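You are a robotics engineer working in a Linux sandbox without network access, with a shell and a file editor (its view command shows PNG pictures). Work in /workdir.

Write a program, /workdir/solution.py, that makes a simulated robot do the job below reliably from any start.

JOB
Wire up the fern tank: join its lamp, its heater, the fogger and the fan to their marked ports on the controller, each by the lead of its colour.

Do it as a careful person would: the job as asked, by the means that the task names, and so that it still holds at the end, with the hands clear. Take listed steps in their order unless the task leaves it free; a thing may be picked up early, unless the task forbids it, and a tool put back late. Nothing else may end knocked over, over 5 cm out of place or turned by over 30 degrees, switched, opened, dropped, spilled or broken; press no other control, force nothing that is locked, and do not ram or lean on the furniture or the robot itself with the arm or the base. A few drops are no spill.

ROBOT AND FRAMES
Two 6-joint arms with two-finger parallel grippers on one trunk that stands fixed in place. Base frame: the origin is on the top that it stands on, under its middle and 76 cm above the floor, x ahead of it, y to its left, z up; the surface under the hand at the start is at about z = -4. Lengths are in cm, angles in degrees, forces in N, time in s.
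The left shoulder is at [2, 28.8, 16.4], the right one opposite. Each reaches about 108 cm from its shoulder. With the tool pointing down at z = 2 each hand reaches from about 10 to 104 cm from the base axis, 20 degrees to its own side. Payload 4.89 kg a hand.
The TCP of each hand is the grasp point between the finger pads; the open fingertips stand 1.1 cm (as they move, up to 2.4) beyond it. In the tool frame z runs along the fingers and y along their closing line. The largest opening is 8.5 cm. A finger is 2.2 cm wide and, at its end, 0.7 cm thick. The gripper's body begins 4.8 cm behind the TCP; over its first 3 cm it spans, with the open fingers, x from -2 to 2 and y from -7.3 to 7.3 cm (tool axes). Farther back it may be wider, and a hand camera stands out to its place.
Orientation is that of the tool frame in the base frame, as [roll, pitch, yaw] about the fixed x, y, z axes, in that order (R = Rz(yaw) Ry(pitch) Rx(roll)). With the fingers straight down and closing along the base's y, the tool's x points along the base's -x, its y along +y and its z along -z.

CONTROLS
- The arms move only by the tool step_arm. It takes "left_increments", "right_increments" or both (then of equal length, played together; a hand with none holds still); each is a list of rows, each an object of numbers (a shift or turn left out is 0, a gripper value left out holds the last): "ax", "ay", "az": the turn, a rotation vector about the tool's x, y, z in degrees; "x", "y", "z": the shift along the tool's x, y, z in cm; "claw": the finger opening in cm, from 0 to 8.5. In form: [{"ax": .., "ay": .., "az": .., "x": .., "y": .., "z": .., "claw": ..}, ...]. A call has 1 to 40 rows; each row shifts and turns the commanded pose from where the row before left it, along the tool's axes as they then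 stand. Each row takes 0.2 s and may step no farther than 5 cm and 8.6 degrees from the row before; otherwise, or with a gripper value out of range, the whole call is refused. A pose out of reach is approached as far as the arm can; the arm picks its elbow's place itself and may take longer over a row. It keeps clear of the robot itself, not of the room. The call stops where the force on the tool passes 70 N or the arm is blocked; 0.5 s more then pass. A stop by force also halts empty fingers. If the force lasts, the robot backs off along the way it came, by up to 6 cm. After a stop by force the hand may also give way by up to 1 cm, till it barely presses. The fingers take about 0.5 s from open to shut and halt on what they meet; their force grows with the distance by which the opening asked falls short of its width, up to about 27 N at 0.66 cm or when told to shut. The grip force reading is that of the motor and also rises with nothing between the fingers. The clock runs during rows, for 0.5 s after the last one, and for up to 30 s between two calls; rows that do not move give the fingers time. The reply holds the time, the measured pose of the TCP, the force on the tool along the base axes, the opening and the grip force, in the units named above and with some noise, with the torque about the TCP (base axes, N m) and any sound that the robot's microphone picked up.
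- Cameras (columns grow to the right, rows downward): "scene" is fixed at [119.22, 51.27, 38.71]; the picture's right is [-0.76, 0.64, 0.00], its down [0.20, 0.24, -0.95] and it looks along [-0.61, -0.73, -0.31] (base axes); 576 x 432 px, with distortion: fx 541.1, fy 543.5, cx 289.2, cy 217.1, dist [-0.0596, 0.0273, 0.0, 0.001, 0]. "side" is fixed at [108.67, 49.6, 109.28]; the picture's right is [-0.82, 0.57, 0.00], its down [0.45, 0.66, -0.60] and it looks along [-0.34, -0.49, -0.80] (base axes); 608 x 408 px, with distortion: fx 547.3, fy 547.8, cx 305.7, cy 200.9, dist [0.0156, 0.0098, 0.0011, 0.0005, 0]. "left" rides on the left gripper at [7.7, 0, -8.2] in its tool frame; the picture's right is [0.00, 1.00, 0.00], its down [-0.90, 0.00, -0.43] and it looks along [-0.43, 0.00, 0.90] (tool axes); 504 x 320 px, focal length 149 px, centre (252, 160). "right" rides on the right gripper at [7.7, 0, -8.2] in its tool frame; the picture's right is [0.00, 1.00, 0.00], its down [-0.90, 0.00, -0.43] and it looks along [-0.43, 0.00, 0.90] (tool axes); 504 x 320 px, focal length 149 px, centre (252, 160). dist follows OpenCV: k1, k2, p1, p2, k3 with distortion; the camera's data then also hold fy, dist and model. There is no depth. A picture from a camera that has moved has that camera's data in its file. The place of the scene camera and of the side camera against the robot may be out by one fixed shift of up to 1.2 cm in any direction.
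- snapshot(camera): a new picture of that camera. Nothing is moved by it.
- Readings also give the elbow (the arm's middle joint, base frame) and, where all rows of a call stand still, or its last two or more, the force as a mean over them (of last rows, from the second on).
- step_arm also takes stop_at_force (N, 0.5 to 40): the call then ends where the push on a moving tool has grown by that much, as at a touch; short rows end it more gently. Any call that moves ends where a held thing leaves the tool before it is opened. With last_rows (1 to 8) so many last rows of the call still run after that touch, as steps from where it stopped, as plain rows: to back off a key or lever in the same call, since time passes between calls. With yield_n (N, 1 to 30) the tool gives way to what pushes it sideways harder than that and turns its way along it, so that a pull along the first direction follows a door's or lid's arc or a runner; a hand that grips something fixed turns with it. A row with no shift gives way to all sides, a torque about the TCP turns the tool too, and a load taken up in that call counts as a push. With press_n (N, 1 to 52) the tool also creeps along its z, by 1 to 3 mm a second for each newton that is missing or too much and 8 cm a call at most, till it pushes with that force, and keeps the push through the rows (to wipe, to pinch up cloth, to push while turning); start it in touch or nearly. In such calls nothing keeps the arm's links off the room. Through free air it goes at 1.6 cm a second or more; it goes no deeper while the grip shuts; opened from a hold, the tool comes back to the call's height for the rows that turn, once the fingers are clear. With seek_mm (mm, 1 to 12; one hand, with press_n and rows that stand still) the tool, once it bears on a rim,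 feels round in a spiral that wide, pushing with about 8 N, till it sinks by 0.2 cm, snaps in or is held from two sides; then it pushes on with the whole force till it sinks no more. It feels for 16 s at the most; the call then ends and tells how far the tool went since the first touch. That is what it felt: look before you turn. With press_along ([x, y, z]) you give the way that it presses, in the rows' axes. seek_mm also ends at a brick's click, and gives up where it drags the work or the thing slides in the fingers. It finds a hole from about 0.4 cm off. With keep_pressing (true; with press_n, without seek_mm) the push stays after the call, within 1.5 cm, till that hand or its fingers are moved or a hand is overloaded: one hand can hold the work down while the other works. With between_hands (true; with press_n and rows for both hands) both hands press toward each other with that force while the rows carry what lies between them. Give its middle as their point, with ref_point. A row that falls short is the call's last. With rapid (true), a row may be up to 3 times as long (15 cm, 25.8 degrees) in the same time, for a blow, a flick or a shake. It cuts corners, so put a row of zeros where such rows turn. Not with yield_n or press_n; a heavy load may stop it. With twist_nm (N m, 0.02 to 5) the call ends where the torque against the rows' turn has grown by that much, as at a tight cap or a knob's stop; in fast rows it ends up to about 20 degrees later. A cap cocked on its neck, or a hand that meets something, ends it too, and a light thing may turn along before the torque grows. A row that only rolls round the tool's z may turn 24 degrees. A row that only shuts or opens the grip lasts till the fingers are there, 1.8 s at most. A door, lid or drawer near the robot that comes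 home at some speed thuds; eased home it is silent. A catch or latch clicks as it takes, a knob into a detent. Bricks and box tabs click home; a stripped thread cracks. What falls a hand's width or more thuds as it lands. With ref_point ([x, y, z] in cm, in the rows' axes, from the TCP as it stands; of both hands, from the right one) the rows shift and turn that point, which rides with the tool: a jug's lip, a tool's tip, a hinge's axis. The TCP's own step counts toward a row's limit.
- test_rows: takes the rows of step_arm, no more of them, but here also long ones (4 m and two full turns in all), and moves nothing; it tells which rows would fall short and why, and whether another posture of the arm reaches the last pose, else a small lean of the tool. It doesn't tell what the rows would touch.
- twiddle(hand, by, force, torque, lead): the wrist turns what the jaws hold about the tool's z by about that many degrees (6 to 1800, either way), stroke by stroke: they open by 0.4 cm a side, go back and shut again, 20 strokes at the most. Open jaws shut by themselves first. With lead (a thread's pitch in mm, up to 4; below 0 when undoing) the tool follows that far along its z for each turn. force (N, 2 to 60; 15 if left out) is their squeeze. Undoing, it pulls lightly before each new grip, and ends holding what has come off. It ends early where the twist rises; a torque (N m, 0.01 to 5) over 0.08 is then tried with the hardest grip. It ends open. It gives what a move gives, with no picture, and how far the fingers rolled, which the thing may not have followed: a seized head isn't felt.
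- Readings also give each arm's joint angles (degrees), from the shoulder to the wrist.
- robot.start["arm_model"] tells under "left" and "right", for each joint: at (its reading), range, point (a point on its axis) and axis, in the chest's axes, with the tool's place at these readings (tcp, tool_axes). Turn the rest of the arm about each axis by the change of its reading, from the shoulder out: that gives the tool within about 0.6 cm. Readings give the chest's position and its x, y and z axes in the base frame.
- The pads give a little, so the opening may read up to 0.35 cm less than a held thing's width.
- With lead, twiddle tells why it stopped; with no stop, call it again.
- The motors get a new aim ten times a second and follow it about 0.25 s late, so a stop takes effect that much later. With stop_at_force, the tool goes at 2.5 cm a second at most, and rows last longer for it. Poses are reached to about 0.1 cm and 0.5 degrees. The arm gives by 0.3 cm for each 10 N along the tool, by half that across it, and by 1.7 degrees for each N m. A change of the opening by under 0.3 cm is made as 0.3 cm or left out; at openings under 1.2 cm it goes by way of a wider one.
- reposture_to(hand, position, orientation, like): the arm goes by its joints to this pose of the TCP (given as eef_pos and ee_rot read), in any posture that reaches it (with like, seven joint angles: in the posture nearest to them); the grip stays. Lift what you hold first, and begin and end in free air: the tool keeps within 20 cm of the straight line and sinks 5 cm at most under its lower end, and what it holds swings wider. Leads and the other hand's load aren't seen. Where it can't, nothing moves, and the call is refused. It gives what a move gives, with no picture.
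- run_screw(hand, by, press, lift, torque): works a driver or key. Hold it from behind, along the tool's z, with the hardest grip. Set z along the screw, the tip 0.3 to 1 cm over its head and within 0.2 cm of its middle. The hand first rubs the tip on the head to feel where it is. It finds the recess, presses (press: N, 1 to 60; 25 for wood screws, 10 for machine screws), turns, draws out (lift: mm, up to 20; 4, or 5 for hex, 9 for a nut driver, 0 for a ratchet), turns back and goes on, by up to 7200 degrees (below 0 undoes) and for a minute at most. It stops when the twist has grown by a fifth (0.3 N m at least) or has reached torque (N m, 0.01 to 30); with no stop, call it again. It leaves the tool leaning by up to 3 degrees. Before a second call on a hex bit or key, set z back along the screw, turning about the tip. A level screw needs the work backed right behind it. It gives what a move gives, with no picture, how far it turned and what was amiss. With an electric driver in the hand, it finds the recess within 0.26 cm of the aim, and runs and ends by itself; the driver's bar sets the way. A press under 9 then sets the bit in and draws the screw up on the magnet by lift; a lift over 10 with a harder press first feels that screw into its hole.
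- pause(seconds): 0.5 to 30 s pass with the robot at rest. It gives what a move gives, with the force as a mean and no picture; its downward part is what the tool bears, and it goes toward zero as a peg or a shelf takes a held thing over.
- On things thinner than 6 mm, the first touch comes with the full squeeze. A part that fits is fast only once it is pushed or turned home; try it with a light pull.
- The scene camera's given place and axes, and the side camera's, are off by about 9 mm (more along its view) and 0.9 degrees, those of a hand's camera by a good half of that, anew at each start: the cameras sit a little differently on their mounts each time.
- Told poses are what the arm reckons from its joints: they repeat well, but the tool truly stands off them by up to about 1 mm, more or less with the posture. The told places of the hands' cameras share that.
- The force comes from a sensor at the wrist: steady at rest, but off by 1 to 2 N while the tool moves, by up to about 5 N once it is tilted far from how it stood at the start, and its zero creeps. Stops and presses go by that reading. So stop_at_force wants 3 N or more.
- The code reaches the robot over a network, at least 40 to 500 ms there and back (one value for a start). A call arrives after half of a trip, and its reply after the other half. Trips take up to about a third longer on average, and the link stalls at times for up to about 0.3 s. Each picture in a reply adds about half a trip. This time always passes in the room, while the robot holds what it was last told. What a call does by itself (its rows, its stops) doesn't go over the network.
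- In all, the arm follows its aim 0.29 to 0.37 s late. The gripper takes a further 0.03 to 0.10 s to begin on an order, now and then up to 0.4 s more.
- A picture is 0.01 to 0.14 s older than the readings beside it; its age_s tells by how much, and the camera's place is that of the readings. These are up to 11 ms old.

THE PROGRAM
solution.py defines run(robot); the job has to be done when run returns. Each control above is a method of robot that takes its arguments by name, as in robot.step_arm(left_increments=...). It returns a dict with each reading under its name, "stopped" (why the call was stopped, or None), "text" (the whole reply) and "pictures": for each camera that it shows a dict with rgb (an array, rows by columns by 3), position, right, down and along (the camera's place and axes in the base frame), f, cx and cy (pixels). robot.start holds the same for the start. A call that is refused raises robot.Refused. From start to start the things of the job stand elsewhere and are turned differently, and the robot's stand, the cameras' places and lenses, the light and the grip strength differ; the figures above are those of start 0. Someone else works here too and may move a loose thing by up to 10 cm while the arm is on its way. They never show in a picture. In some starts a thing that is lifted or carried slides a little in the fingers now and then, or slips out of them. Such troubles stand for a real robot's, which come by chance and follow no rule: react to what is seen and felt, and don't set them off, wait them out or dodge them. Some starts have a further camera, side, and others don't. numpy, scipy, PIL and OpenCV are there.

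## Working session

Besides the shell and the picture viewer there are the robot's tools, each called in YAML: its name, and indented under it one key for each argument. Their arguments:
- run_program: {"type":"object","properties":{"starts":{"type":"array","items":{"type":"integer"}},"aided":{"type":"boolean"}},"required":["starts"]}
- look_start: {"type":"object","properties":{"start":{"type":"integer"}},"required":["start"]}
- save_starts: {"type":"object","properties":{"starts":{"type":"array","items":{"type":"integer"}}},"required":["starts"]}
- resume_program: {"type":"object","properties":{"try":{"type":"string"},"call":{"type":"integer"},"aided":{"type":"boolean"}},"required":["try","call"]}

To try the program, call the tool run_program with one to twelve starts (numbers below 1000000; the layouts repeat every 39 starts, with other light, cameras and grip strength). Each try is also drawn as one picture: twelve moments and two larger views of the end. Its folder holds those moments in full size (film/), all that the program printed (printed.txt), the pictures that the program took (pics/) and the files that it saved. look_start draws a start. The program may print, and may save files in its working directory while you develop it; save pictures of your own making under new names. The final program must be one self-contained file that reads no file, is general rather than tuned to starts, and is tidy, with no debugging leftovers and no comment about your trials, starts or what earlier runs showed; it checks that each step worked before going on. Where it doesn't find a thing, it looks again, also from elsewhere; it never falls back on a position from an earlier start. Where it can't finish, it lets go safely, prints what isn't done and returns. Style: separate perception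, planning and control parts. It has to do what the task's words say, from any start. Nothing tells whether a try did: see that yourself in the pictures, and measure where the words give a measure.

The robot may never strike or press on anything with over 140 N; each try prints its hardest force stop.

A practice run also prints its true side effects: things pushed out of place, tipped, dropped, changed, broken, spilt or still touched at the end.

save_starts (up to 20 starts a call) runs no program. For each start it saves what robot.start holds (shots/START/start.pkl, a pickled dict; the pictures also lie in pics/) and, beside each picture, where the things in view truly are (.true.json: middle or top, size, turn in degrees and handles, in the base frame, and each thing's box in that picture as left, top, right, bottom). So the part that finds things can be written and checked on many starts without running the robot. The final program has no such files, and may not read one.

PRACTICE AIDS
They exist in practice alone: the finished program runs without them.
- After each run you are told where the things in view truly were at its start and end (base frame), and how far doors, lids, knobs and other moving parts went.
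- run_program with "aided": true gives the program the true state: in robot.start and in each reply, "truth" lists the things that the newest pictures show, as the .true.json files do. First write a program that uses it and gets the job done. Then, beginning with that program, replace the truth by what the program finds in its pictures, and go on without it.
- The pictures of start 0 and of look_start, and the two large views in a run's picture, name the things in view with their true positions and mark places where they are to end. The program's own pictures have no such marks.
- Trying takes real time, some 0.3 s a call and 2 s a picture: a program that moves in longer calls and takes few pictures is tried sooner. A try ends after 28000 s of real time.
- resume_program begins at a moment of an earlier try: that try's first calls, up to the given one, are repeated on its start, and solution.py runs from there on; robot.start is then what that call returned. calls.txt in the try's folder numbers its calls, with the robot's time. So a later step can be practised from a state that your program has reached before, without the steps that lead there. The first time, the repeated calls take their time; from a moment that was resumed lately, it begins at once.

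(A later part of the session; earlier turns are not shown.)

run_program:
  starts: [18,21]
  aided: true

```text
start 18: the program ran to its end; ended at 1299 s after 862 calls; force stops 0; side effects: none; picture: runs/032_start18/film.png
truly, at the start (base frame, cm): blue lead middle [66.9, -18.4, -2.7]; blue barrel plug middle [92.9, -17.9, -2.3], turned 78.0 degrees; blue barrel plug middle [40.8, -18.9, -2.3], turned -76.0 degrees; yellow lead middle [70.8, -14.9, -2.7]; yellow barrel plug middle [96.9, -14.5, -2.3], turned 83.0 degrees; yellow barrel plug middle [44.7, -15.4, -2.3], turned -76.0 degrees; green lead middle [66.7, -11.6, -2.7]; green barrel plug middle [92.8, -11.1, -2.3], turned 87.0 degrees; green barrel plug middle [40.7, -12.1, -2.3], turned -78.0 degrees; red lead middle [70.7, -8.1, -2.7]; red barrel plug middle [96.8, -7.7, -2.3], turned 86.0 degrees; red barrel plug middle [44.6, -8.6, -2.3], turned -71.0 degrees; fogger middle [49.2, -27.8, 6.0], turned 180.0 degrees; airing fan middle [36.5, -28.2, 3.9], turned -179.0 degrees; climate set board middle [68.9, -19.6, -1.2], turned -179.0 degrees; controller middle [77.0, -27.4, 0.5], turned -179.0 degrees
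truly, at the end (base frame, cm): blue lead middle [61.9, -10.5, -1.4]; blue barrel plug middle [79.2, -21.1, 0.4], turned -178.0 degrees; blue barrel plug middle [49.1, -21.6, 0.0], turned -179.0 degrees; yellow lead middle [85.7, -2.5, -2.7]; yellow barrel plug middle [88.6, -8.7, -2.3], turned 61.0 degrees; yellow barrel plug middle [83.7, -21.1, 0.4], turned 172.0 degrees; green lead middle [54.0, -10.9, -1.6]; green barrel plug middle [70.2, -21.3, 0.4], turned -80.0 degrees; green barrel plug middle [36.5, -21.9, 0.0], turned 20.0 degrees; red lead middle [83.3, -8.1, -2.1]; red barrel plug middle [93.9, -20.8, -0.4], turned -3.0 degrees; red barrel plug middle [74.7, -21.2, 0.4], turned 38.0 degrees; fern tank middle [99.5, -27.2, 6.5], turned -179.0 degrees; dial middle [125.0, -41.0, 16.8], turned to 0.0 degrees (shut 0.0, open 355.0); kitchen timer middle [125.0, -41.0, 13.7], turned -180.0 degrees; yellow t-shirt middle [92.9, -46.0, -0.8], its own corners (two of the hem, then the upper outer ends) [[92.5, -38.1, -3.9], [93.3, -45.3, -3.9], [83.1, -50.9, -3.9], [100.6, -40.5, -3.9]], the middle of its top edge [90.7, -54.4, -3.5], 20% lying open
truly, parts that move: kitchen scale tare button slides from 0 (shut) to 2 (open) mm: -0 at the start, -0 to -0 on the way, -0 at the end; dial turns from 0 (shut) to 355 (open) degrees: 0 at the start, 0 to 0 on the way, 0 at the end
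.
 FAKE LEAD #91 yellow
 SLID #95 pick -0.7,-0.0,0.1,-4.3
Taking the yellow lead again: the plug needs a better grasp.
 SLID #96 lay_down -0.8,0.1,0.1,3.5
Taking the yellow lead again: the hole of the lamp is not to be seen.
Taking the yellow lead again: the plug needs a better grasp.
Taking the yellow lead again: the plug needs a better grasp.
 SLID #177 lay_down 0.3,-0.0,0.0,5.0
Taking the yellow lead again: the plug needs a better grasp.
 FAKE LEAD #206 yellow
 SLID #210 pick -0.9,-0.0,0.1,-1.3
Taking the yellow lead again: the hole of the lamp is not to be seen.
 ! #257 pick  row 1 (right hand): the held thing left the tool; the comman 
Taking the yellow lead again: the fingers missed the plug.
Taking the yellow lead again: the plug needs a better grasp.
 FAKE DEVICE controller's fan port
 ! #362 insert  row 10 (left hand): the force on the tool changed by as much 
 ! #366 insert  row 10 (left hand): the force on the tool changed by as much 
 ! #370 insert  row 8 (left hand): the force on the tool changed by as much  
 ! #374 insert  row 8 (left hand): the force on the tool changed by as much  
 ! #378 insert  row 8 (left hand): the force on the tool changed by as much  
Taking the green lead again: the plug does not go into the controller's fan port.
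 FAKE DEVICE fogger
 FAKE DEVICE fan
 FAKE LEAD #517 yellow
 SLID #521 pick -0.7,-0.1,0.1,-8.1
Taking the yellow lead again: the plug needs a better grasp.
 SLID #522 lay_down -0.8,-0.1,0.1,7.7
Taking the yellow lead again: the plug needs a better grasp.
Taking the yellow lead again: the plug needs a better grasp.
Taking the yellow lead again: the plug needs a better grasp.
 FAKE LEAD #585 yellow
 SLID #589 pick -0.9,-0.0,-0.0,0.6
Taking the yellow lead again: the plug needs a better grasp.
Taking the yellow lead again: the hole of the lamp is not to be seen.
Taking the yellow lead again: the fingers missed the plug.
Taking the yellow lead again: the plug needs a better grasp.
Taking the yellow lead again: the plug needs a better grasp.
Taking the yellow lead again: the plug needs a better grasp.
 FAKE LEAD #727 yellow
 SLID #731 pick -0.9,0.0,0.0,0.4
Taking the yellow lead again: the plug needs a better grasp.
 SLID #748 pick 0.7,-0.1,0.0,-1.8
Taking the yellow lead again: the plug needs a better grasp.
Taking the yellow lead again: the hole of the lamp is not to be seen.
Taking the yellow lead again: the hole of the lamp is not to be seen.
Not done: no plug in the lamp.
end 1298.8 s 862 calls; filled 7

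start 21: the program ran to its end; ended at 1213 s after 808 calls; force stops 0; side effects: none; picture: runs/032_start21/film.png
truly, at the start (base frame, cm): blue lead middle [66.6, -17.3, -2.7]; blue barrel plug middle [92.7, -17.7, -2.3], turned -62.0 degrees; blue barrel plug middle [40.5, -16.9, -2.3], turned -18.0 degrees; yellow lead middle [70.7, -13.9, -2.7]; yellow barrel plug middle [96.7, -14.4, -2.3], turned -43.0 degrees; yellow barrel plug middle [44.6, -13.6, -2.3], turned 23.0 degrees; green lead middle [66.7, -10.5, -2.7]; green barrel plug middle [92.8, -10.9, -2.3], turned -13.0 degrees; green barrel plug middle [40.6, -10.1, -2.3], turned 67.0 degrees; red lead middle [70.8, -7.2, -2.7]; red barrel plug middle [96.8, -7.6, -2.3], turned 75.0 degrees; red barrel plug middle [44.7, -6.8, -2.3], turned 61.0 degrees; fogger middle [48.7, -25.6, 6.0], turned 176.0 degrees; airing fan middle [36.0, -26.1, 3.9], turned 179.0 degrees; climate set board middle [68.6, -18.6, -1.2], turned 179.0 degrees; controller middle [76.5, -26.7, 0.5], turned 179.0 degrees
truly, at the end (base frame, cm): blue lead middle [63.8, -8.2, -1.7]; blue barrel plug middle [78.8, -20.4, 0.4], turned 179.0 degrees; blue barrel plug middle [49.0, -19.7, 0.0], turned 176.0 degrees; yellow lead middle [91.7, -3.7, -2.7]; yellow barrel plug middle [88.8, -7.8, -2.3], turned 43.0 degrees; yellow barrel plug middle [83.3, -20.4, 0.4], turned 160.0 degrees; green lead middle [52.9, -9.3, -1.9]; green barrel plug middle [69.8, -20.1, 0.4], turned -90.0 degrees; green barrel plug middle [36.0, -19.7, 0.0], turned 128.0 degrees; red lead middle [84.1, -7.4, -2.1]; red barrel plug middle [93.6, -20.6, -0.4], turned -3.0 degrees; red barrel plug middle [74.3, -20.3, 0.4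], turned 78.0 degrees; fern tank middle [99.0, -27.1, 6.5], turned 179.0 degrees; dial middle [125.0, -41.0, 16.8], turned to 0.0 degrees (shut 0.0, open 355.0); kitchen timer middle [125.0, -41.0, 13.7], turned -180.0 degrees; yellow t-shirt middle [92.9, -46.0, -0.8], its own corners (two of the hem, then the upper outer ends) [[92.5, -38.1, -3.9], [93.3, -45.3, -3.9], [83.1, -50.9, -3.9], [100.6, -40.5, -3.9]], the middle of its top edge [90.7, -54.4, -3.5], 20% lying open
truly, parts that move: kitchen scale tare button slides from 0 (shut) to 2 (open) mm: -0 at the start, -0 to -0 on the way, -0 at the end; dial turns from 0 (shut) to 355 (open) degrees: 0 at the start, 0 to 0 on the way, 0 at the end
#142 aim -0.1,0.0,0.2,-0.4
Taking the yellow lead again: the hole of the lamp is not to be seen.
 SLID #148 lay_down -0.1,0.0,0.2,8.7
Taking the yellow lead again: the plug needs a better grasp.
 SLID #165 lay_down 0.2,-0.1,-0.1,3.6
 FAKE LEAD #177 yellow
Taking the yellow lead again: the plug needs a better grasp.
 SLID #186 lay_down 0.1,-0.1,0.0,4.3
 FAKE LEAD #198 yellow
 SLID #202 pick -0.9,0.1,0.0,-0.7
Taking the yellow lead again: the plug needs a better grasp.
Taking the yellow lead again: the hole of the lamp is not to be seen.
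 FAKE LEAD #262 yellow
 SLID #266 pick -1.0,0.0,0.1,-1.9
Taking the yellow lead again: the plug has slid in the fingers.
Taking the yellow lead again: the plug needs a better grasp.
 FAKE LEAD #342 green
 SLID #346 pick -0.9,-0.0,0.0,-0.2
 FAKE DEVICE controller's fan port
 FAKE LEAD #360 green
 SLID #364 pick -0.7,0.0,-0.0,-0.0
 SLID #395 pick 0.2,-0.2,-0.0,-6.3
 SLID #398 lay_down 0.2,-0.2,-0.1,4.7
 ! #401 lay_down  row 7 (left hand): the force on the tool changed by as much  
 FAKE DEVICE fogger
 FAKE DEVICE fan
 FAKE LEAD #457 green
 SLID #461 pick -0.9,-0.0,0.0,0.8
 ! #467 insert  row 17 (left hand): the force on the tool changed by as much 
 SLID #469 insert -0.1,0.0,-0.2,1.9
Taking the yellow lead again: the plug needs a better grasp.
 SLID #495 lay_down 0.2,-0.1,-0.1,7.4
 ! #498 lay_down  row 7 (right hand): the force on the tool changed by as much 
Taking the yellow lead again: the plug needs a better grasp.
 FAKE LEAD #524 yellow
 SLID #528 pick -0.8,-0.0,0.1,-1.1
Taking the yellow lead again: the plug needs a better grasp.
Taking the yellow lead again: the plug needs a better grasp.
Taking the yellow lead again: the plug needs a better grasp.
Taking the yellow lead again: the hole of the lamp is not to be seen.
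Taking the yellow lead again: the fingers missed the plug.
 FAKE LEAD #649 yellow
 SLID #653 pick -0.8,-0.1,0.1,-4.7
Taking the yellow lead again: the plug needs a better grasp.
 SLID #654 lay_down -0.9,-0.0,-0.0,3.7
Taking the yellow lead again: the plug needs a better grasp.
Taking the yellow lead again: the plug needs a better grasp.
Taking the yellow lead again: the plug needs a better grasp.
Taking the yellow lead again: the plug needs a better grasp.
Taking the yellow lead again: the hole of the lamp is not to be seen.
 FAKE LEAD #780 yellow
 SLID #784 pick -0.9,-0.1,0.1,1.5
Taking the yellow lead again: the plug has slid in the fingers.
Not done: no plug in the lamp.
end 1213.4 s 808 calls; filled 7
```

```bash
cd /workdir; wc -l src/*.py; cat src/a_base.py src/c_plan.py
```

```text
  117 src/a_base.py
  444 src/b_perc.py
  237 src/c_plan.py
  192 src/d_ctrl.py
  254 src/e_job.py
 1244 total
"""Wire up the fern tank: plug each coloured lead into its device and its controller port.

Units are cm, degrees and N. Positions are in the base frame unless a name says otherwise.
"""
import itertools
from dataclasses import dataclass
from functools import lru_cache

import cv2
import numpy as np
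from scipy import ndimage
from scipy.optimize import least_squares, minimize
from scipy.spatial.transform import Rotation

# ---------------------------------------------------------------------------
# Geometry of the kit and the hand
# ---------------------------------------------------------------------------

DEVICES = {"yellow": "lamp", "red": "heater", "blue": "fogger", "green": "fan"}
TANK_PARTS = ("lamp", "heater")

UP = np.array([0.0, 0.0, 1.0])
TABLE_Z = -4.0
BOARD_Z = -3.0
PLUG_WIDTH = 1.3
PLUG_LENGTH = 2.7
BARREL_LENGTH = 0.9
PLUG_TIP = np.array([PLUG_LENGTH / 2 + BARREL_LENGTH, 0.0, 0.0])
CABLE_WIDTH = 0.4
LABEL_HALF_WIDTH = 1.8
LABEL_BELOW = 1.3
LABEL_ABOVE = 2.3
LABEL_REGION = np.array([[15.0, -45.0, -1.2], [110.0, -8.0, 15.0]])
BOARD_OUTLINE = np.array([[-49.0, -11.5], [33.0, 17.5]])
HOUSINGS = {
    "port": np.array([[0.0, -3.0, -4.0], [10.0, 3.0, 3.9]]),
    "heater": np.array([[0.0, -4.6, -4.0], [10.0, 15.6, 16.7]]),
    "lamp": np.array([[0.0, -4.6, -16.0], [10.0, 15.6, 3.4]]),
    "fogger": np.array([[0.0, -4.6, -4.0], [10.0, 4.6, 15.3]]),
    "fan": np.array([[0.0, -4.6, -4.0], [10.0, 4.6, 11.1]]),
}
PAD_HALF_WIDTH = 1.1
PAD_THICKNESS = 0.65
PAD_BEVEL = 0.18
CAMERA_PLACE = np.array([7.7, 0.0, -8.2])
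CAMERA_AXES = Rotation.from_euler("zy", [90.0, -25.5], degrees=True).as_matrix()


def turn(rotation_vector):
    return Rotation.from_rotvec(rotation_vector, degrees=True).as_matrix()


def turn_between(first, second):
    """Rotation vector, in the axes of `first`, that takes it to `second`."""
    return Rotation.from_matrix(first.T @ second).as_rotvec(degrees=True)


def level(heading):
    """Axes of an upright thing whose x points along the heading."""
    return turn([0.0, 0.0, heading])


def wrap(angle):
    return (angle + 180.0) % 360.0 - 180.0


def box_corners(low, high):
    return np.array(list(itertools.product(*zip(low, high))), float)


@dataclass
class Pose:
    position: np.ndarray
    axes: np.ndarray

    @property
    def heading(self):
        return np.degrees(np.arctan2(self.axes[1, 0], self.axes[0, 0]))

    def shifted(self, shift):
        return Pose(self.position + shift, self.axes)

    def points(self, local):
        return self.position + np.asarray(local) @ self.axes.T

    def carrying(self, local):
        """The pose of a thing that is fixed to this frame."""
        return Pose(self.points(local.position), self.axes @ local.axes)

    def toward(self, other, share):
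        return Pose(self.position + share * (other.position - self.position),
                    self.axes @ turn(share * turn_between(self.axes, other.axes)))

    def steps_to(self, other, shift, angle):
        return max(np.linalg.norm(other.position - self.position) / shift,
                   np.linalg.norm(turn_between(self.axes, other.axes)) / angle)


def fingertip_reach(opening):
    """How far the fingertips stand beyond the TCP; the fingers swing on parallel links."""
    return np.sqrt(5.75 ** 2 - (opening / 2 - 0.57) ** 2) - 3.3


def finger_parts(opening):
    """Corners of the convex parts of both fingers and the palm, in tool axes."""
    inner, tip = opening / 2, fingertip_reach(opening)
    swing = np.arcsin(3.7 / 5.75) - np.arcsin((inner - 0.57) / 5.75)
    knuckle_y, knuckle_z = 3.75 + 3.15 * np.cos(swing), -8.6 + 3.15 * np.sin(swing)
    profiles = [
        (PAD_HALF_WIDTH, [(inner, tip), (inner + PAD_THICKNESS, tip), (inner, tip - 3.8), (inner + 0.8, tip - 3.8)]),
        (0.8, [(inner + 0.7, tip - 1.0), (inner + 1.3, tip - 1.4), (inner + 3.1, tip - 4.8), (inner + 0.5, tip - 5.0)]),
        (1.2, [(inner + 3.1, tip - 4.8), (knuckle_y, knuckle_z), (3.0, -9.0), (inner + 1.5, tip - 5.0)]),
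        (1.9, [(inner + 0.1, tip - 4.2), (inner + 1.3, tip - 4.2), (2.0, -7.0), (0.7, -7.0)]),
    ]
    return [np.array([[x, side * y, z] for x in (-half, half) for y, z in profile])
            for half, profile in profiles for side in (-1, 1)] + [box_corners([-2.5, -3, -8], [2.5, 3, -4.8])]



# ---------------------------------------------------------------------------
# Planning
# ---------------------------------------------------------------------------

GRASP_TILT = 30.0
GRASP_OPENING = 2.8
GRASP_SETBACK = 0.25
ELBOW_CEILING = 45.2
FOREARM_RADIUS = 6.3
ROLLS = sorted(range(-45, 46, 5), key=abs)


class Trouble(Exception):
    """A step did not work."""


@dataclass
class Grasp:
    """Only a square grasp holds a plug well enough to push it home."""
    pose: Pose
    above: Pose
    opening: float
    square: bool


def grip(heading, tilt, roll=0.0):
    """Tool axes facing along the heading, camera behind: leaning back by tilt and sideways by roll."""
    return level(heading) @ turn([roll, 0, 0]) @ np.diag([-1.0, 1.0, -1.0]) @ turn([0, -tilt, 0])


def posture(base, shoulder, elbow, pitch, side, spin):
    """Joint angles; pitch is how far the tool is raised from straight down."""
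    return np.array([base, shoulder, 0.0, elbow, shoulder + elbow + pitch, side, spin])


LEFT_GATE = Pose(np.array([48.0, 10.0, 22.0]), grip(-90, 10))
LEFT_REST = Pose(np.array([45.0, 55.0, 28.0]), grip(0, 0))
RIGHT_GATE = posture(18, 50, 58, 50, 90, 114)
RIGHT_REST = posture(-4, 50, 58, 50, 90, 114)

# Positions of the left hand, clear of the right one where that starts.
SURVEY_STATIONS = [[(45, 2, 12), (62, 2, 12), (79, 2, 12)],
                   [(83, 0, 10), (70, 0, 10), (54, 0, 10), (38, 0, 10)],
                   [(40, 6, 16), (56, 6, 16), (72, 6, 16), (84, 6, 16)]]
# Along the bench, out from it, height, skew and tilt.
SIGHTING_STATIONS = [(-9, 8, 4, 25, 35), (-3, 5, 6, 0, 42), (5, 9, 3, 0, 12), (12, 6, 5, -25, 35)]
INSPECTION_STATIONS = [(-30, 9, 8, 0, 12), (-17, 9, 8, 0, 12), (2, 8, 8, 0, 25), (4, 9, 17, 0, 35)]


class Kinematics:
    MOVING = [0, 1, 3, 4, 5, 6]

    def __init__(self, model, chest, elbow_ceiling):
        self.zero, self.range = np.array(model["at"]), np.array(model["range"])
        self.pivots, self.axes = np.array(model["point"]) + chest, np.array(model["axis"])
        self.tool = Pose(np.array(model["tcp"]) + chest, np.array(model["tool_axes"]).T)
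        self.elbow_ceiling = elbow_ceiling

    def forward(self, joints):
        """The tool's pose, and each moving joint's pivot and axis."""
        rotation, shift, pivots, axes = np.eye(3), np.zeros(3), [], []
        for k in self.MOVING:
            pivots.append(rotation @ self.pivots[k] + shift)
            axes.append(rotation @ self.axes[k] / np.linalg.norm(self.axes[k]))
            step = cv2.Rodrigues(axes[-1] * np.radians(joints[k] - self.zero[k]))[0]
            rotation, shift = step @ rotation, step @ (shift - pivots[-1]) + pivots[-1]
        return Pose(rotation @ self.tool.position + shift, rotation @ self.tool.axes), np.array(pivots), np.array(axes)

    def solve(self, pose, near):
        """Joint angles for a pose, not fully stretched and with the elbow low enough; else None."""
        joints = np.array(near, float)
        for _ in range(60):
            reached, pivots, axes = self.forward(joints)
            error = np.append(pose.position - reached.position, 30 * cv2.Rodrigues(pose.axes @ reached.axes.T)[0])
            if np.linalg.norm(error) < 0.01:
                in_range = np.all((joints >= self.range[:, 0]) & (joints <= self.range[:, 1]))
                return joints if in_range and joints[3] > 24 and pivots[2, 2] < self.elbow_ceiling else None
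            jacobian = np.vstack([np.cross(axes, reached.position - pivots).T, 30 * axes.T])
            change = np.degrees(jacobian.T @ np.linalg.solve(jacobian @ jacobian.T + np.eye(6), error))
            joints[self.MOVING] += change * min(1.0, 15 / np.abs(change).max())
            joints[3] = max(joints[3], 10.0)
        return None

    def poses(self, postures):
        return [self.forward(joints)[0] for joints in postures]


def sweep(first, last):
    """The postures on the way while all joints move evenly from one posture to another."""
    return list(np.linspace(first, last, int(np.abs(last - first).max() / 2) + 2)[1:])


@lru_cache
def hand_points(opening):
    """Points over the surface of the hand and wrist, in tool axes."""
    parts = finger_parts(opening) + [box_corners([6.0, -2.0, -10.0], [9.4, 2.0, -7.0]),
                                     box_corners([-6.8, -2.0, -13.0], [-4.0, 2.0, -8.5])]
    points = [np.linspace(a, b, 4) for corners in parts for a, b in itertools.combinations(corners, 2)]
    angles = np.radians(np.arange(0, 360, 30))
    points += [np.c_[4.4 * np.cos(angles), 4.4 * np.sin(angles), 0 * angles + z] for z in range(-9, -31, -2)]
    return np.unique(np.vstack(points).round(1), axis=0)


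def route_under_shelf(joints):
    """Postures that bring the right arm from between the wall, a bracket and the shelf to under that shelf."""
    base, shoulder, _, elbow, _, _, spin = joints
    if shoulder < -5:
        fold = [posture(base, shoulder, elbow + 15, 45, 80, spin), posture(base, shoulder, 156, 70, 70, 0),
                posture(-36, shoulder, 156, 70, 62, 0), posture(-36, -9, 156.5, 75, 62, 0),
                posture(-22, 3, 156, 75, 62, 0), posture(0, 5, 148, 70, 62, 0)]
    else:
        fold = [posture(base, shoulder, elbow + 1, 25, 90, spin), posture(base, 4, 135, 65, 80, spin)]
    return fold + [posture(25, 6, 140, 65, 80, 10), posture(51, 8, 120, 20, 90, 30), posture(51, 30, 88, 0, 90, 40),
                   posture(51, 56, 48, 0, 90, 80), posture(24, 56, 48, 0, 90, 114)]


class Planner:
    """Finds poses and paths for one hand that are in reach and clear of the housings."""

    def __init__(self, kinematics, bench, seed):
        self.kinematics, self.bench, self.seed = kinematics, bench, seed

    def forearm_gap(self, postures):
        """How near the forearm's far end comes to a housing."""
        ends = np.array([self.kinematics.forward(joints)[1][3] for joints in postures])
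        return self.bench.distance(ends).min() - FOREARM_RADIUS

    def solve(self, pose, near):
        joints = self.kinematics.solve(pose, near)
        return joints if joints is not None and self.forearm_gap([joints]) > 0.6 else None

    def reaches(self, *poses):
        return all(self.solve(pose, self.seed) is not None for pose in poses)

    def clearance(self, poses, opening):
        points = hand_points(opening)
        return min(self.bench.distance(pose.points(points)).min() for pose in poses)

    def least_roll(self, poses_for):
        """The sideways lean nearest to none at which all of `poses_for(roll)` are in reach."""
        for roll in ROLLS:
            if self.reaches(*poses_for(roll)):
                return roll
        raise Trouble("a place is out of reach")

    def reachable(self, position, heading, tilt):
        """A pose in reach at the position, or else as little nearer to the robot as it takes."""
        for back, roll in itertools.product(range(0, 25, 4), ROLLS):
            pose = Pose(position - back * level(self.bench.heading)[:, 0], grip(heading, tilt, roll))
            if self.reaches(pose):
                return pose
        raise Trouble("a place is out of reach")

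    def grasp(self, plug, litter, square_only=False):
        """The best way to take a plug; where another lead lies beside it, the fingertips stay above that."""
        beside = np.abs((litter - plug.middle) @ level(plug.heading) + [0.6, 0, 0])
        crowded = np.sum((beside[:, 0] < 1.3) & (beside[:, 1] < 2.0)) > 3
        options = itertools.product((0, 8, -8, 16, -16, 24, -24), range(-25, 26, 5), np.arange(GRASP_TILT, -31, -15))
        for skew, roll, tilt in sorted(options, key=lambda o: abs(o[0]) + 2 * abs(o[1]) + 2 * (GRASP_TILT - o[2])):
            square = not crowded and abs(skew) <= 8 and abs(roll) <= 10 and tilt == GRASP_TILT
            if square_only and not square:
                continue
            opening = GRASP_OPENING + abs(skew) / 60
            axes = grip(plug.heading + skew, tilt, roll)
            tips = np.vstack(finger_parts(opening - 0.6)[:2]) @ axes.T
            pinch = plug.middle - GRASP_SETBACK * level(plug.heading)[:, 0]
            position = pinch - axes @ [-0.1, 0, fingertip_reach(PLUG_WIDTH) - 0.5]
            position[2] = plug.middle[2] - PLUG_WIDTH / 2 + 0.1 + crowded * CABLE_WIDTH - tips[:, 2].min()
            pose = Pose(position, axes)
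            above = pose.shifted(4.5 * level(plug.heading + skew) @ turn([roll, 0, 0]) @ UP)
            if self.clearance([pose, pose.toward(above, 0.5), above], opening) > 0.6 and self.reaches(pose, above):
                return Grasp(pose, above, opening, square)
        return None

    def resting_pose(self, held, near, heading, view, litter):
        """A pose that lays the held plug on clear ground near a place, where it can be taken squarely."""
        along = np.clip(self.bench.local(near)[0], -42, 14) + np.arange(-4, 11, 2)
        places = np.array([self.bench.place(a, out, 0) for a in along for out in (7, 9, 11, 13, 22, 24, 26, 28)])
        places[:, 2] = self.bench.floor(places) + PLUG_WIDTH / 2
        room = np.linalg.norm(places[:, None] - litter, axis=2).min(1, initial=3.5)
        costs = np.linalg.norm((places - near)[:, :2], axis=1) - 12 * room + 15 * ~view.shows(places)
        options = itertools.product(range(len(places)), (0, 30, -30, 60, -60, 90, -90, 135, -135))
        for k, change in sorted(options, key=lambda o: costs[o[0]] + abs(o[1]) / 10)[:120]:
            axes = level(heading + change) @ held.axes.T
            pose = Pose(places[k] - axes @ held.position, axes)
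            poses = pose, pose.shifted(5 * UP)
            if (self.clearance(poses, GRASP_OPENING) > 1.5 and self.reaches(*poses)
                    and self.grasp(Plug("", places[k], heading + change, 1.0), litter, square_only=True)):
                return pose
        raise Trouble("there is no room to lay the plug down")

    def viewpoint(self, held, socket, side):
        """A pose with the held plug beside a socket, from which the camera sees the hole past the fingers."""
        def pose(roll):
            axes = level(socket.heading) @ turn([roll, 0, 0])
            height = max(3.5, (2.5 - 4.2 * side * axes[2, 1]) / axes[2, 2])
            return holding_pose(held, socket.hole + axes @ [-2.8, 4.2 * side, height], socket.heading, roll)

        return pose(self.least_roll(lambda roll: [pose(roll)]))

    def path(self, joints, goal, opening):
        """Poses from the present posture to the goal; by way of the free lane if a housing is in the way."""
        start = self.kinematics.forward(joints)[0]
        needed = min(1.5, self.clearance([start, goal], opening) - 0.2)
        for out in (None, 9.0, 14.0):
            stops = [start, goal] if out is None else [start, self.in_lane(start, out), self.in_lane(goal, out), goal]
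            vias = [a.toward(b, share) for a, b in zip(stops, stops[1:])
                    for share in np.linspace(0, 1, int(a.steps_to(b, 6, 25)) + 2)[1:]]
            postures = [joints]
            for via in vias:
                solved = self.solve(via, postures[-1])
                if solved is not None:
                    postures += sweep(postures[-1], solved)
            poses = self.kinematics.poses(postures[1:])
            if (solved is not None and self.clearance(poses, opening) > needed
                    and self.forearm_gap(postures) > min(0.3, self.forearm_gap([joints]) - 0.1)):
                return poses
        raise Trouble("no clear path")

    def in_lane(self, pose, out):
        along, present, height = self.bench.local(pose.position)
        return Pose(self.bench.place(along, max(out, present), height), pose.axes)


def pinched(tool, plug):
    """Where a plug sits in the tool's axes once the pads have shut on its sides."""
    x, _, z = tool.axes.T @ level(plug.heading)[:, 0]
    position = tool.axes.T @ (plug.middle - tool.position) * [1, 0, 1]
    return Pose(position, np.diag([-1.0, 1.0, -1.0]) @ turn([0, np.degrees(np.arctan2(z, -x)), 0]))


def holding_pose(held, tip, heading, roll):
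    """The tool pose that puts the held plug's tip at a place, pointing level along the heading."""
    axes = level(heading) @ turn([roll, 0, 0]) @ held.axes.T
    return Pose(tip - axes @ held.points(PLUG_TIP), axes)
```

```bash
cd /workdir; cat src/e_job.py
```

```text
class Job:
    """The right hand plugs in the tank, which is out of the left one's reach; the left hand does the rest."""

    def __init__(self, robot):
        self.left = Hand(robot, "left", np.inf)
        self.right = Hand(robot, "right", ELBOW_CEILING)
        self.at_work = self.left
        self.bench = None

    def wire(self):
        self.survey()
        ports, inlets, place = self.bench.ports, self.bench.inlets, self.bench.place
        self.connect(inlets["red"], place(19, 11, 0))
        self.connect(inlets["yellow"], place(19, 11, 0))
        self.connect(ports["yellow"], place(-21, 11, 0))
        self.connect(ports["red"], place(-25, 11, 0))
        for colour, rest in (("green", place(-42, 13, 0)), ("blue", place(-32, 9, 0))):
            self.draw_out(colour, rest)
            self.connect(ports[colour], place(-15, 11, 0))
        self.connect(inlets["blue"], place(-32, 11, 0))
        self.connect(inlets["green"], place(-38, 11, 0))
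        self.inspect()
        for _ in range(REPAIR_ROUNDS):
            empty = [socket for socket in self.bench.sockets if not socket.filled]
            for socket in empty:
                self.connect(socket, socket.hole - 11 * level(socket.heading)[:, 0])
            if empty:
                self.inspect()

    def report(self):
        if self.bench is None:
            print("Not done: no lead is plugged in.")
        elif all(socket.filled for socket in self.bench.sockets):
            print("All four leads are plugged in at both ends.")
        else:
            print("Not done: no plug in the " + ", the ".join(s.name for s in self.bench.sockets if not s.filled) + ".")

    def survey(self):
        hand = self.left
        hand.follow([Pose(np.array([55.0, 12.0, 20.0]), grip(-90, 0))])
        hand.calibrate()
        for stations in SURVEY_STATIONS:
            views = []
            for station in stations:
                hand.follow([Pose(np.array(station, float), grip(-90, 42))])
                views.append(hand.look())
            self.bench = find_bench(views)
            if self.bench:
                return self.sight_in(hand)
        raise Trouble("the marked sockets were not all found")

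    def sight_in(self, hand):
        """Look at the sockets from several sides, to true up the camera's mount and their places."""
        hand.planner = Planner(hand.kinematics, self.bench, hand.joints)
        hand.mount = refine_mount(hand.mount, hand.look_from(SIGHTING_STATIONS), self.bench.sockets)

    def inspect(self):
        """A socket whose hole can be seen has lost its plug."""
        views = self.call_on(self.left).look_from(INSPECTION_STATIONS)
        for socket in self.bench.sockets:
            if any(sight_hole(view, socket, 0.7) is not None for view in views):
                socket.filled = False

    def call_on(self, hand):
        """Bring a hand to the bench; the other one leaves it first."""
        if hand is not self.at_work:
            self.park()
            if hand is self.left:
                hand.follow([LEFT_GATE])
            elif hand.planner is not None:
                hand.take_posture(RIGHT_GATE)
            else:
                for k, joints in enumerate(route_under_shelf(hand.joints)):
                    hand.take_posture(joints)
                    if k == 0:
                        hand.set_opening(2.0)
                self.at_work = hand
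                hand.calibrate()
                self.sight_in(hand)
            self.at_work = hand
        return hand

    def park(self):
        hand = self.at_work
        if hand is not None and hand.held is not None:
            self.let_go(hand)
        if hand is self.left:
            hand.follow([LEFT_GATE, LEFT_REST])
        elif hand is self.right:
            hand.travel(hand.planner.reachable(self.bench.place(12, 10, 20), self.bench.heading - 90, GRASP_TILT))
            hand.take_posture(RIGHT_GATE)
            hand.take_posture(RIGHT_REST)
        self.at_work = None

    def connect(self, socket, near):
        hand = self.call_on(self.right if socket.device == "tank" else self.left)
        self.handle(hand, socket.colour, near, lambda square: self.insert(hand, socket, square))

    def draw_out(self, colour, rest):
        """Pull a lead by its near end until its far end is out from under the tank's leads."""
        hand, bench = self.call_on(self.left), self.bench

        def pull(_square):
            axes = grip(bench.heading + 180, GRASP_TILT)
            out = max(bench.local(hand.pose.position)[1] + 5, 9)
            hand.follow([Pose(bench.place(-42, out, 10), axes), Pose(bench.place(-47, 18, 33), axes)], 1.5)
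            hand.follow([Pose(bench.place(-43, 22, 14), grip(bench.heading - 110, GRASP_TILT))], 2.0)
            self.lay_down(hand, rest, bench.heading - 100)

        self.handle(hand, colour, bench.place(-33, 9, 0), pull)

    def handle(self, hand, colour, near, action):
        """Pick up the loose plug nearest to a place and do something with it; start afresh after a mishap."""
        for tries_left in reversed(range(TRIES)):
            try:
                plug, views = self.find(hand, colour, near)
                if plug is None:
                    print(f"No loose {colour} plug is in sight.")
                    return
                near = plug.middle
                action(self.pick(hand, plug, views) or tries_left < 2)
                return
            except Trouble as trouble:
                print(f"Taking the {colour} lead again: {trouble}.")
                if hand.held is not None:
                    near = self.let_go(hand)

    def find(self, hand, colour, near):
        """The loose plug nearest to a place, looked for there first and then farther and farther off."""
        along, out, _ = self.bench.local(near)
        for shift, lane in ((0, np.clip(out - 2, 9, 26)), (0, 24), (-16, 9), (16, 9), (-16, 24), (16, 24), (-32, 14), (32, 14)):
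            middle = np.clip(along + shift, -40, 14)
            side = 5 if self.bench.local(hand.pose.position)[0] > middle else -5
            views = hand.look_from([(middle + side, lane, 8, 0, 12), (middle - side, lane, 8, 0, 12)])
            plugs = views and find_plugs(views, colour, self.bench, self.bench.place(middle, lane, 0), 20)
            if plugs:
                return min(plugs[:2], key=lambda plug: np.linalg.norm(plug.middle - near)), views
        return None, []

    def pick(self, hand, plug, views):
        """Take a plug and lift it; tell whether the grasp is square."""
        for looks in range(4):
            grasp = hand.planner.grasp(plug, find_litter(views, plug.colour, self.bench, plug.middle, 4))
            if grasp is None:
                raise Trouble("the plug cannot be taken where it lies")
            if looks == 3 or looks and hand.pose.steps_to(grasp.above, 1.0, 8.0) < 1:
                break
            hand.travel(grasp.above)
            if abs(hand.opening - grasp.opening) > 0.3:
                hand.set_opening(grasp.opening)
            views = [*views, hand.look()]
            seen = find_plugs(views[-1:], plug.colour, self.bench, plug.middle, 4)
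            if not seen:
                raise Trouble("the plug is no longer where it lay")
            plug = blend_fits(seen[0], plug)
        hand.follow([grasp.pose.toward(grasp.above, 0.5), grasp.pose.toward(grasp.above, 0.2)], 1.5)
        hand.feel_toward(grasp.pose, 0.3)
        hand.set_opening(0)
        hand.held, hand.colour = pinched(hand.pose, plug), plug.colour
        square = grasp.square and hand.pose.steps_to(grasp.pose, 0.3, 5.0) < 1
        if not hand.holds_plug:
            hand.release()
        hand.follow([grasp.above], 1.5)
        if not hand.holds_plug:
            raise Trouble("the fingers missed the plug")
        return square

    def insert(self, hand, socket, square):
        """Plug the held plug into a socket and leave it there."""
        held = hand.held

        def at(offset, roll):
            return holding_pose(held, socket.hole + level(socket.heading) @ offset, socket.heading, roll)

        if not square:
            raise Trouble("the plug needs a better grasp")
        self.aim(hand, socket)
        roll = hand.planner.least_roll(lambda roll: [at([1.2, 0, 0], roll), at([-3, 0, 3], roll)])
        approach = [at([-2.5, 0, 2.0], roll), at([-1.7, 0, 0.3], roll)]
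        for across, up in PUSH_OFFSETS:
            hand.follow([*approach, at([-1.0, across, up], roll)], 1.2)
            if hand.push_home(socket):
                socket.filled = True
                hand.release(2.4)
                hand.move(at([-1.5, 0, 3.5], roll))
                return
            approach = [at([-1.3, across, up], roll)]
            if not hand.holds_plug or hand.depth(socket, held.points(PLUG_TIP)) > BARREL_LENGTH / 2:
                break
        hand.follow([*approach, at([-3, 0, 3], roll)], 1.2)
        raise Trouble(f"the plug does not go into the {socket.name}")

    def aim(self, hand, socket):
        """With the plug in hand, measure the hole from both sides and check the plug's place in the fingers."""
        rise = socket.hole[2] + 6 - hand.pose.position[2]
        if rise > 8:
            heading = hand.pose.carrying(hand.held).heading
            hand.travel(hand.planner.reachable(hand.pose.position + rise * UP, heading, GRASP_TILT))
        for sightings in (2, 2, 1):
            viewpoints = [hand.planner.viewpoint(hand.held, socket, side) for side in (-1, 1)]
            views = []
            for pose in sorted(viewpoints, key=lambda pose: np.linalg.norm(pose.position - hand.pose.position)):
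                hand.travel(pose, 2.0)
                views.append(hand.look())
            if not hand.holds_plug or sign_of_slide(views, socket.colour, hand.held) > 0.04:
                raise Trouble("the plug has slid in the fingers")
            if measure_hole(views, socket, sightings):
                heading = measure_heading(views, socket)
                if abs(heading - socket.heading) > 3:
                    socket.heading = heading
                return
            along = self.bench.local(socket.hole)[0]
            views = hand.look_from([(along + side, 17, socket.hole[2] + 8, 0, 35) for side in (-9, 0, 9)])
            find_socket_again(views, socket, self.bench)
        raise Trouble(f"the hole of the {socket.name} is not to be seen")

    def lay_down(self, hand, near, heading):
        """Lay the held plug on clear ground near a place, and tell where."""
        along, out, _ = self.bench.local(near)
        hand.travel(hand.planner.reachable(self.bench.place(along, max(out, 11), 7), heading, 15), 2.0)
        view = hand.look()
        litter = find_litter([view], hand.colour, self.bench, near, 25)
        pose = hand.planner.resting_pose(hand.held, near, heading, view, litter)
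        hand.travel(pose.shifted(2.5 * UP), 2.0)
        hand.feel_toward(pose.shifted(0.1 * UP), 0.5)
        place = hand.pose.points(hand.held.position)
        hand.release()
        hand.follow([pose.shifted(5 * UP)], 1.5)
        return place

    def let_go(self, hand):
        """Free the hand of whatever it still holds, and tell where the plug should now be."""
        plug = hand.pose.carrying(hand.held)
        try:
            if hand.opening > 0.2:
                return self.lay_down(hand, plug.position, plug.heading)
        except Trouble:
            if hand.held is not None and hand.opening > 0.2:
                hand.feel_toward(hand.pose.shifted((TABLE_Z - hand.pose.position[2]) * UP), 1.0)
        hand.release()
        hand.move(hand.pose.shifted(4 * UP))
        return plug.position


def run(robot):
    job = Job(robot)
    for part in (job.wire, job.park):
        try:
            part()
        except Trouble as trouble:
            print(f"Stopped: {trouble}.")
    job.report()
```

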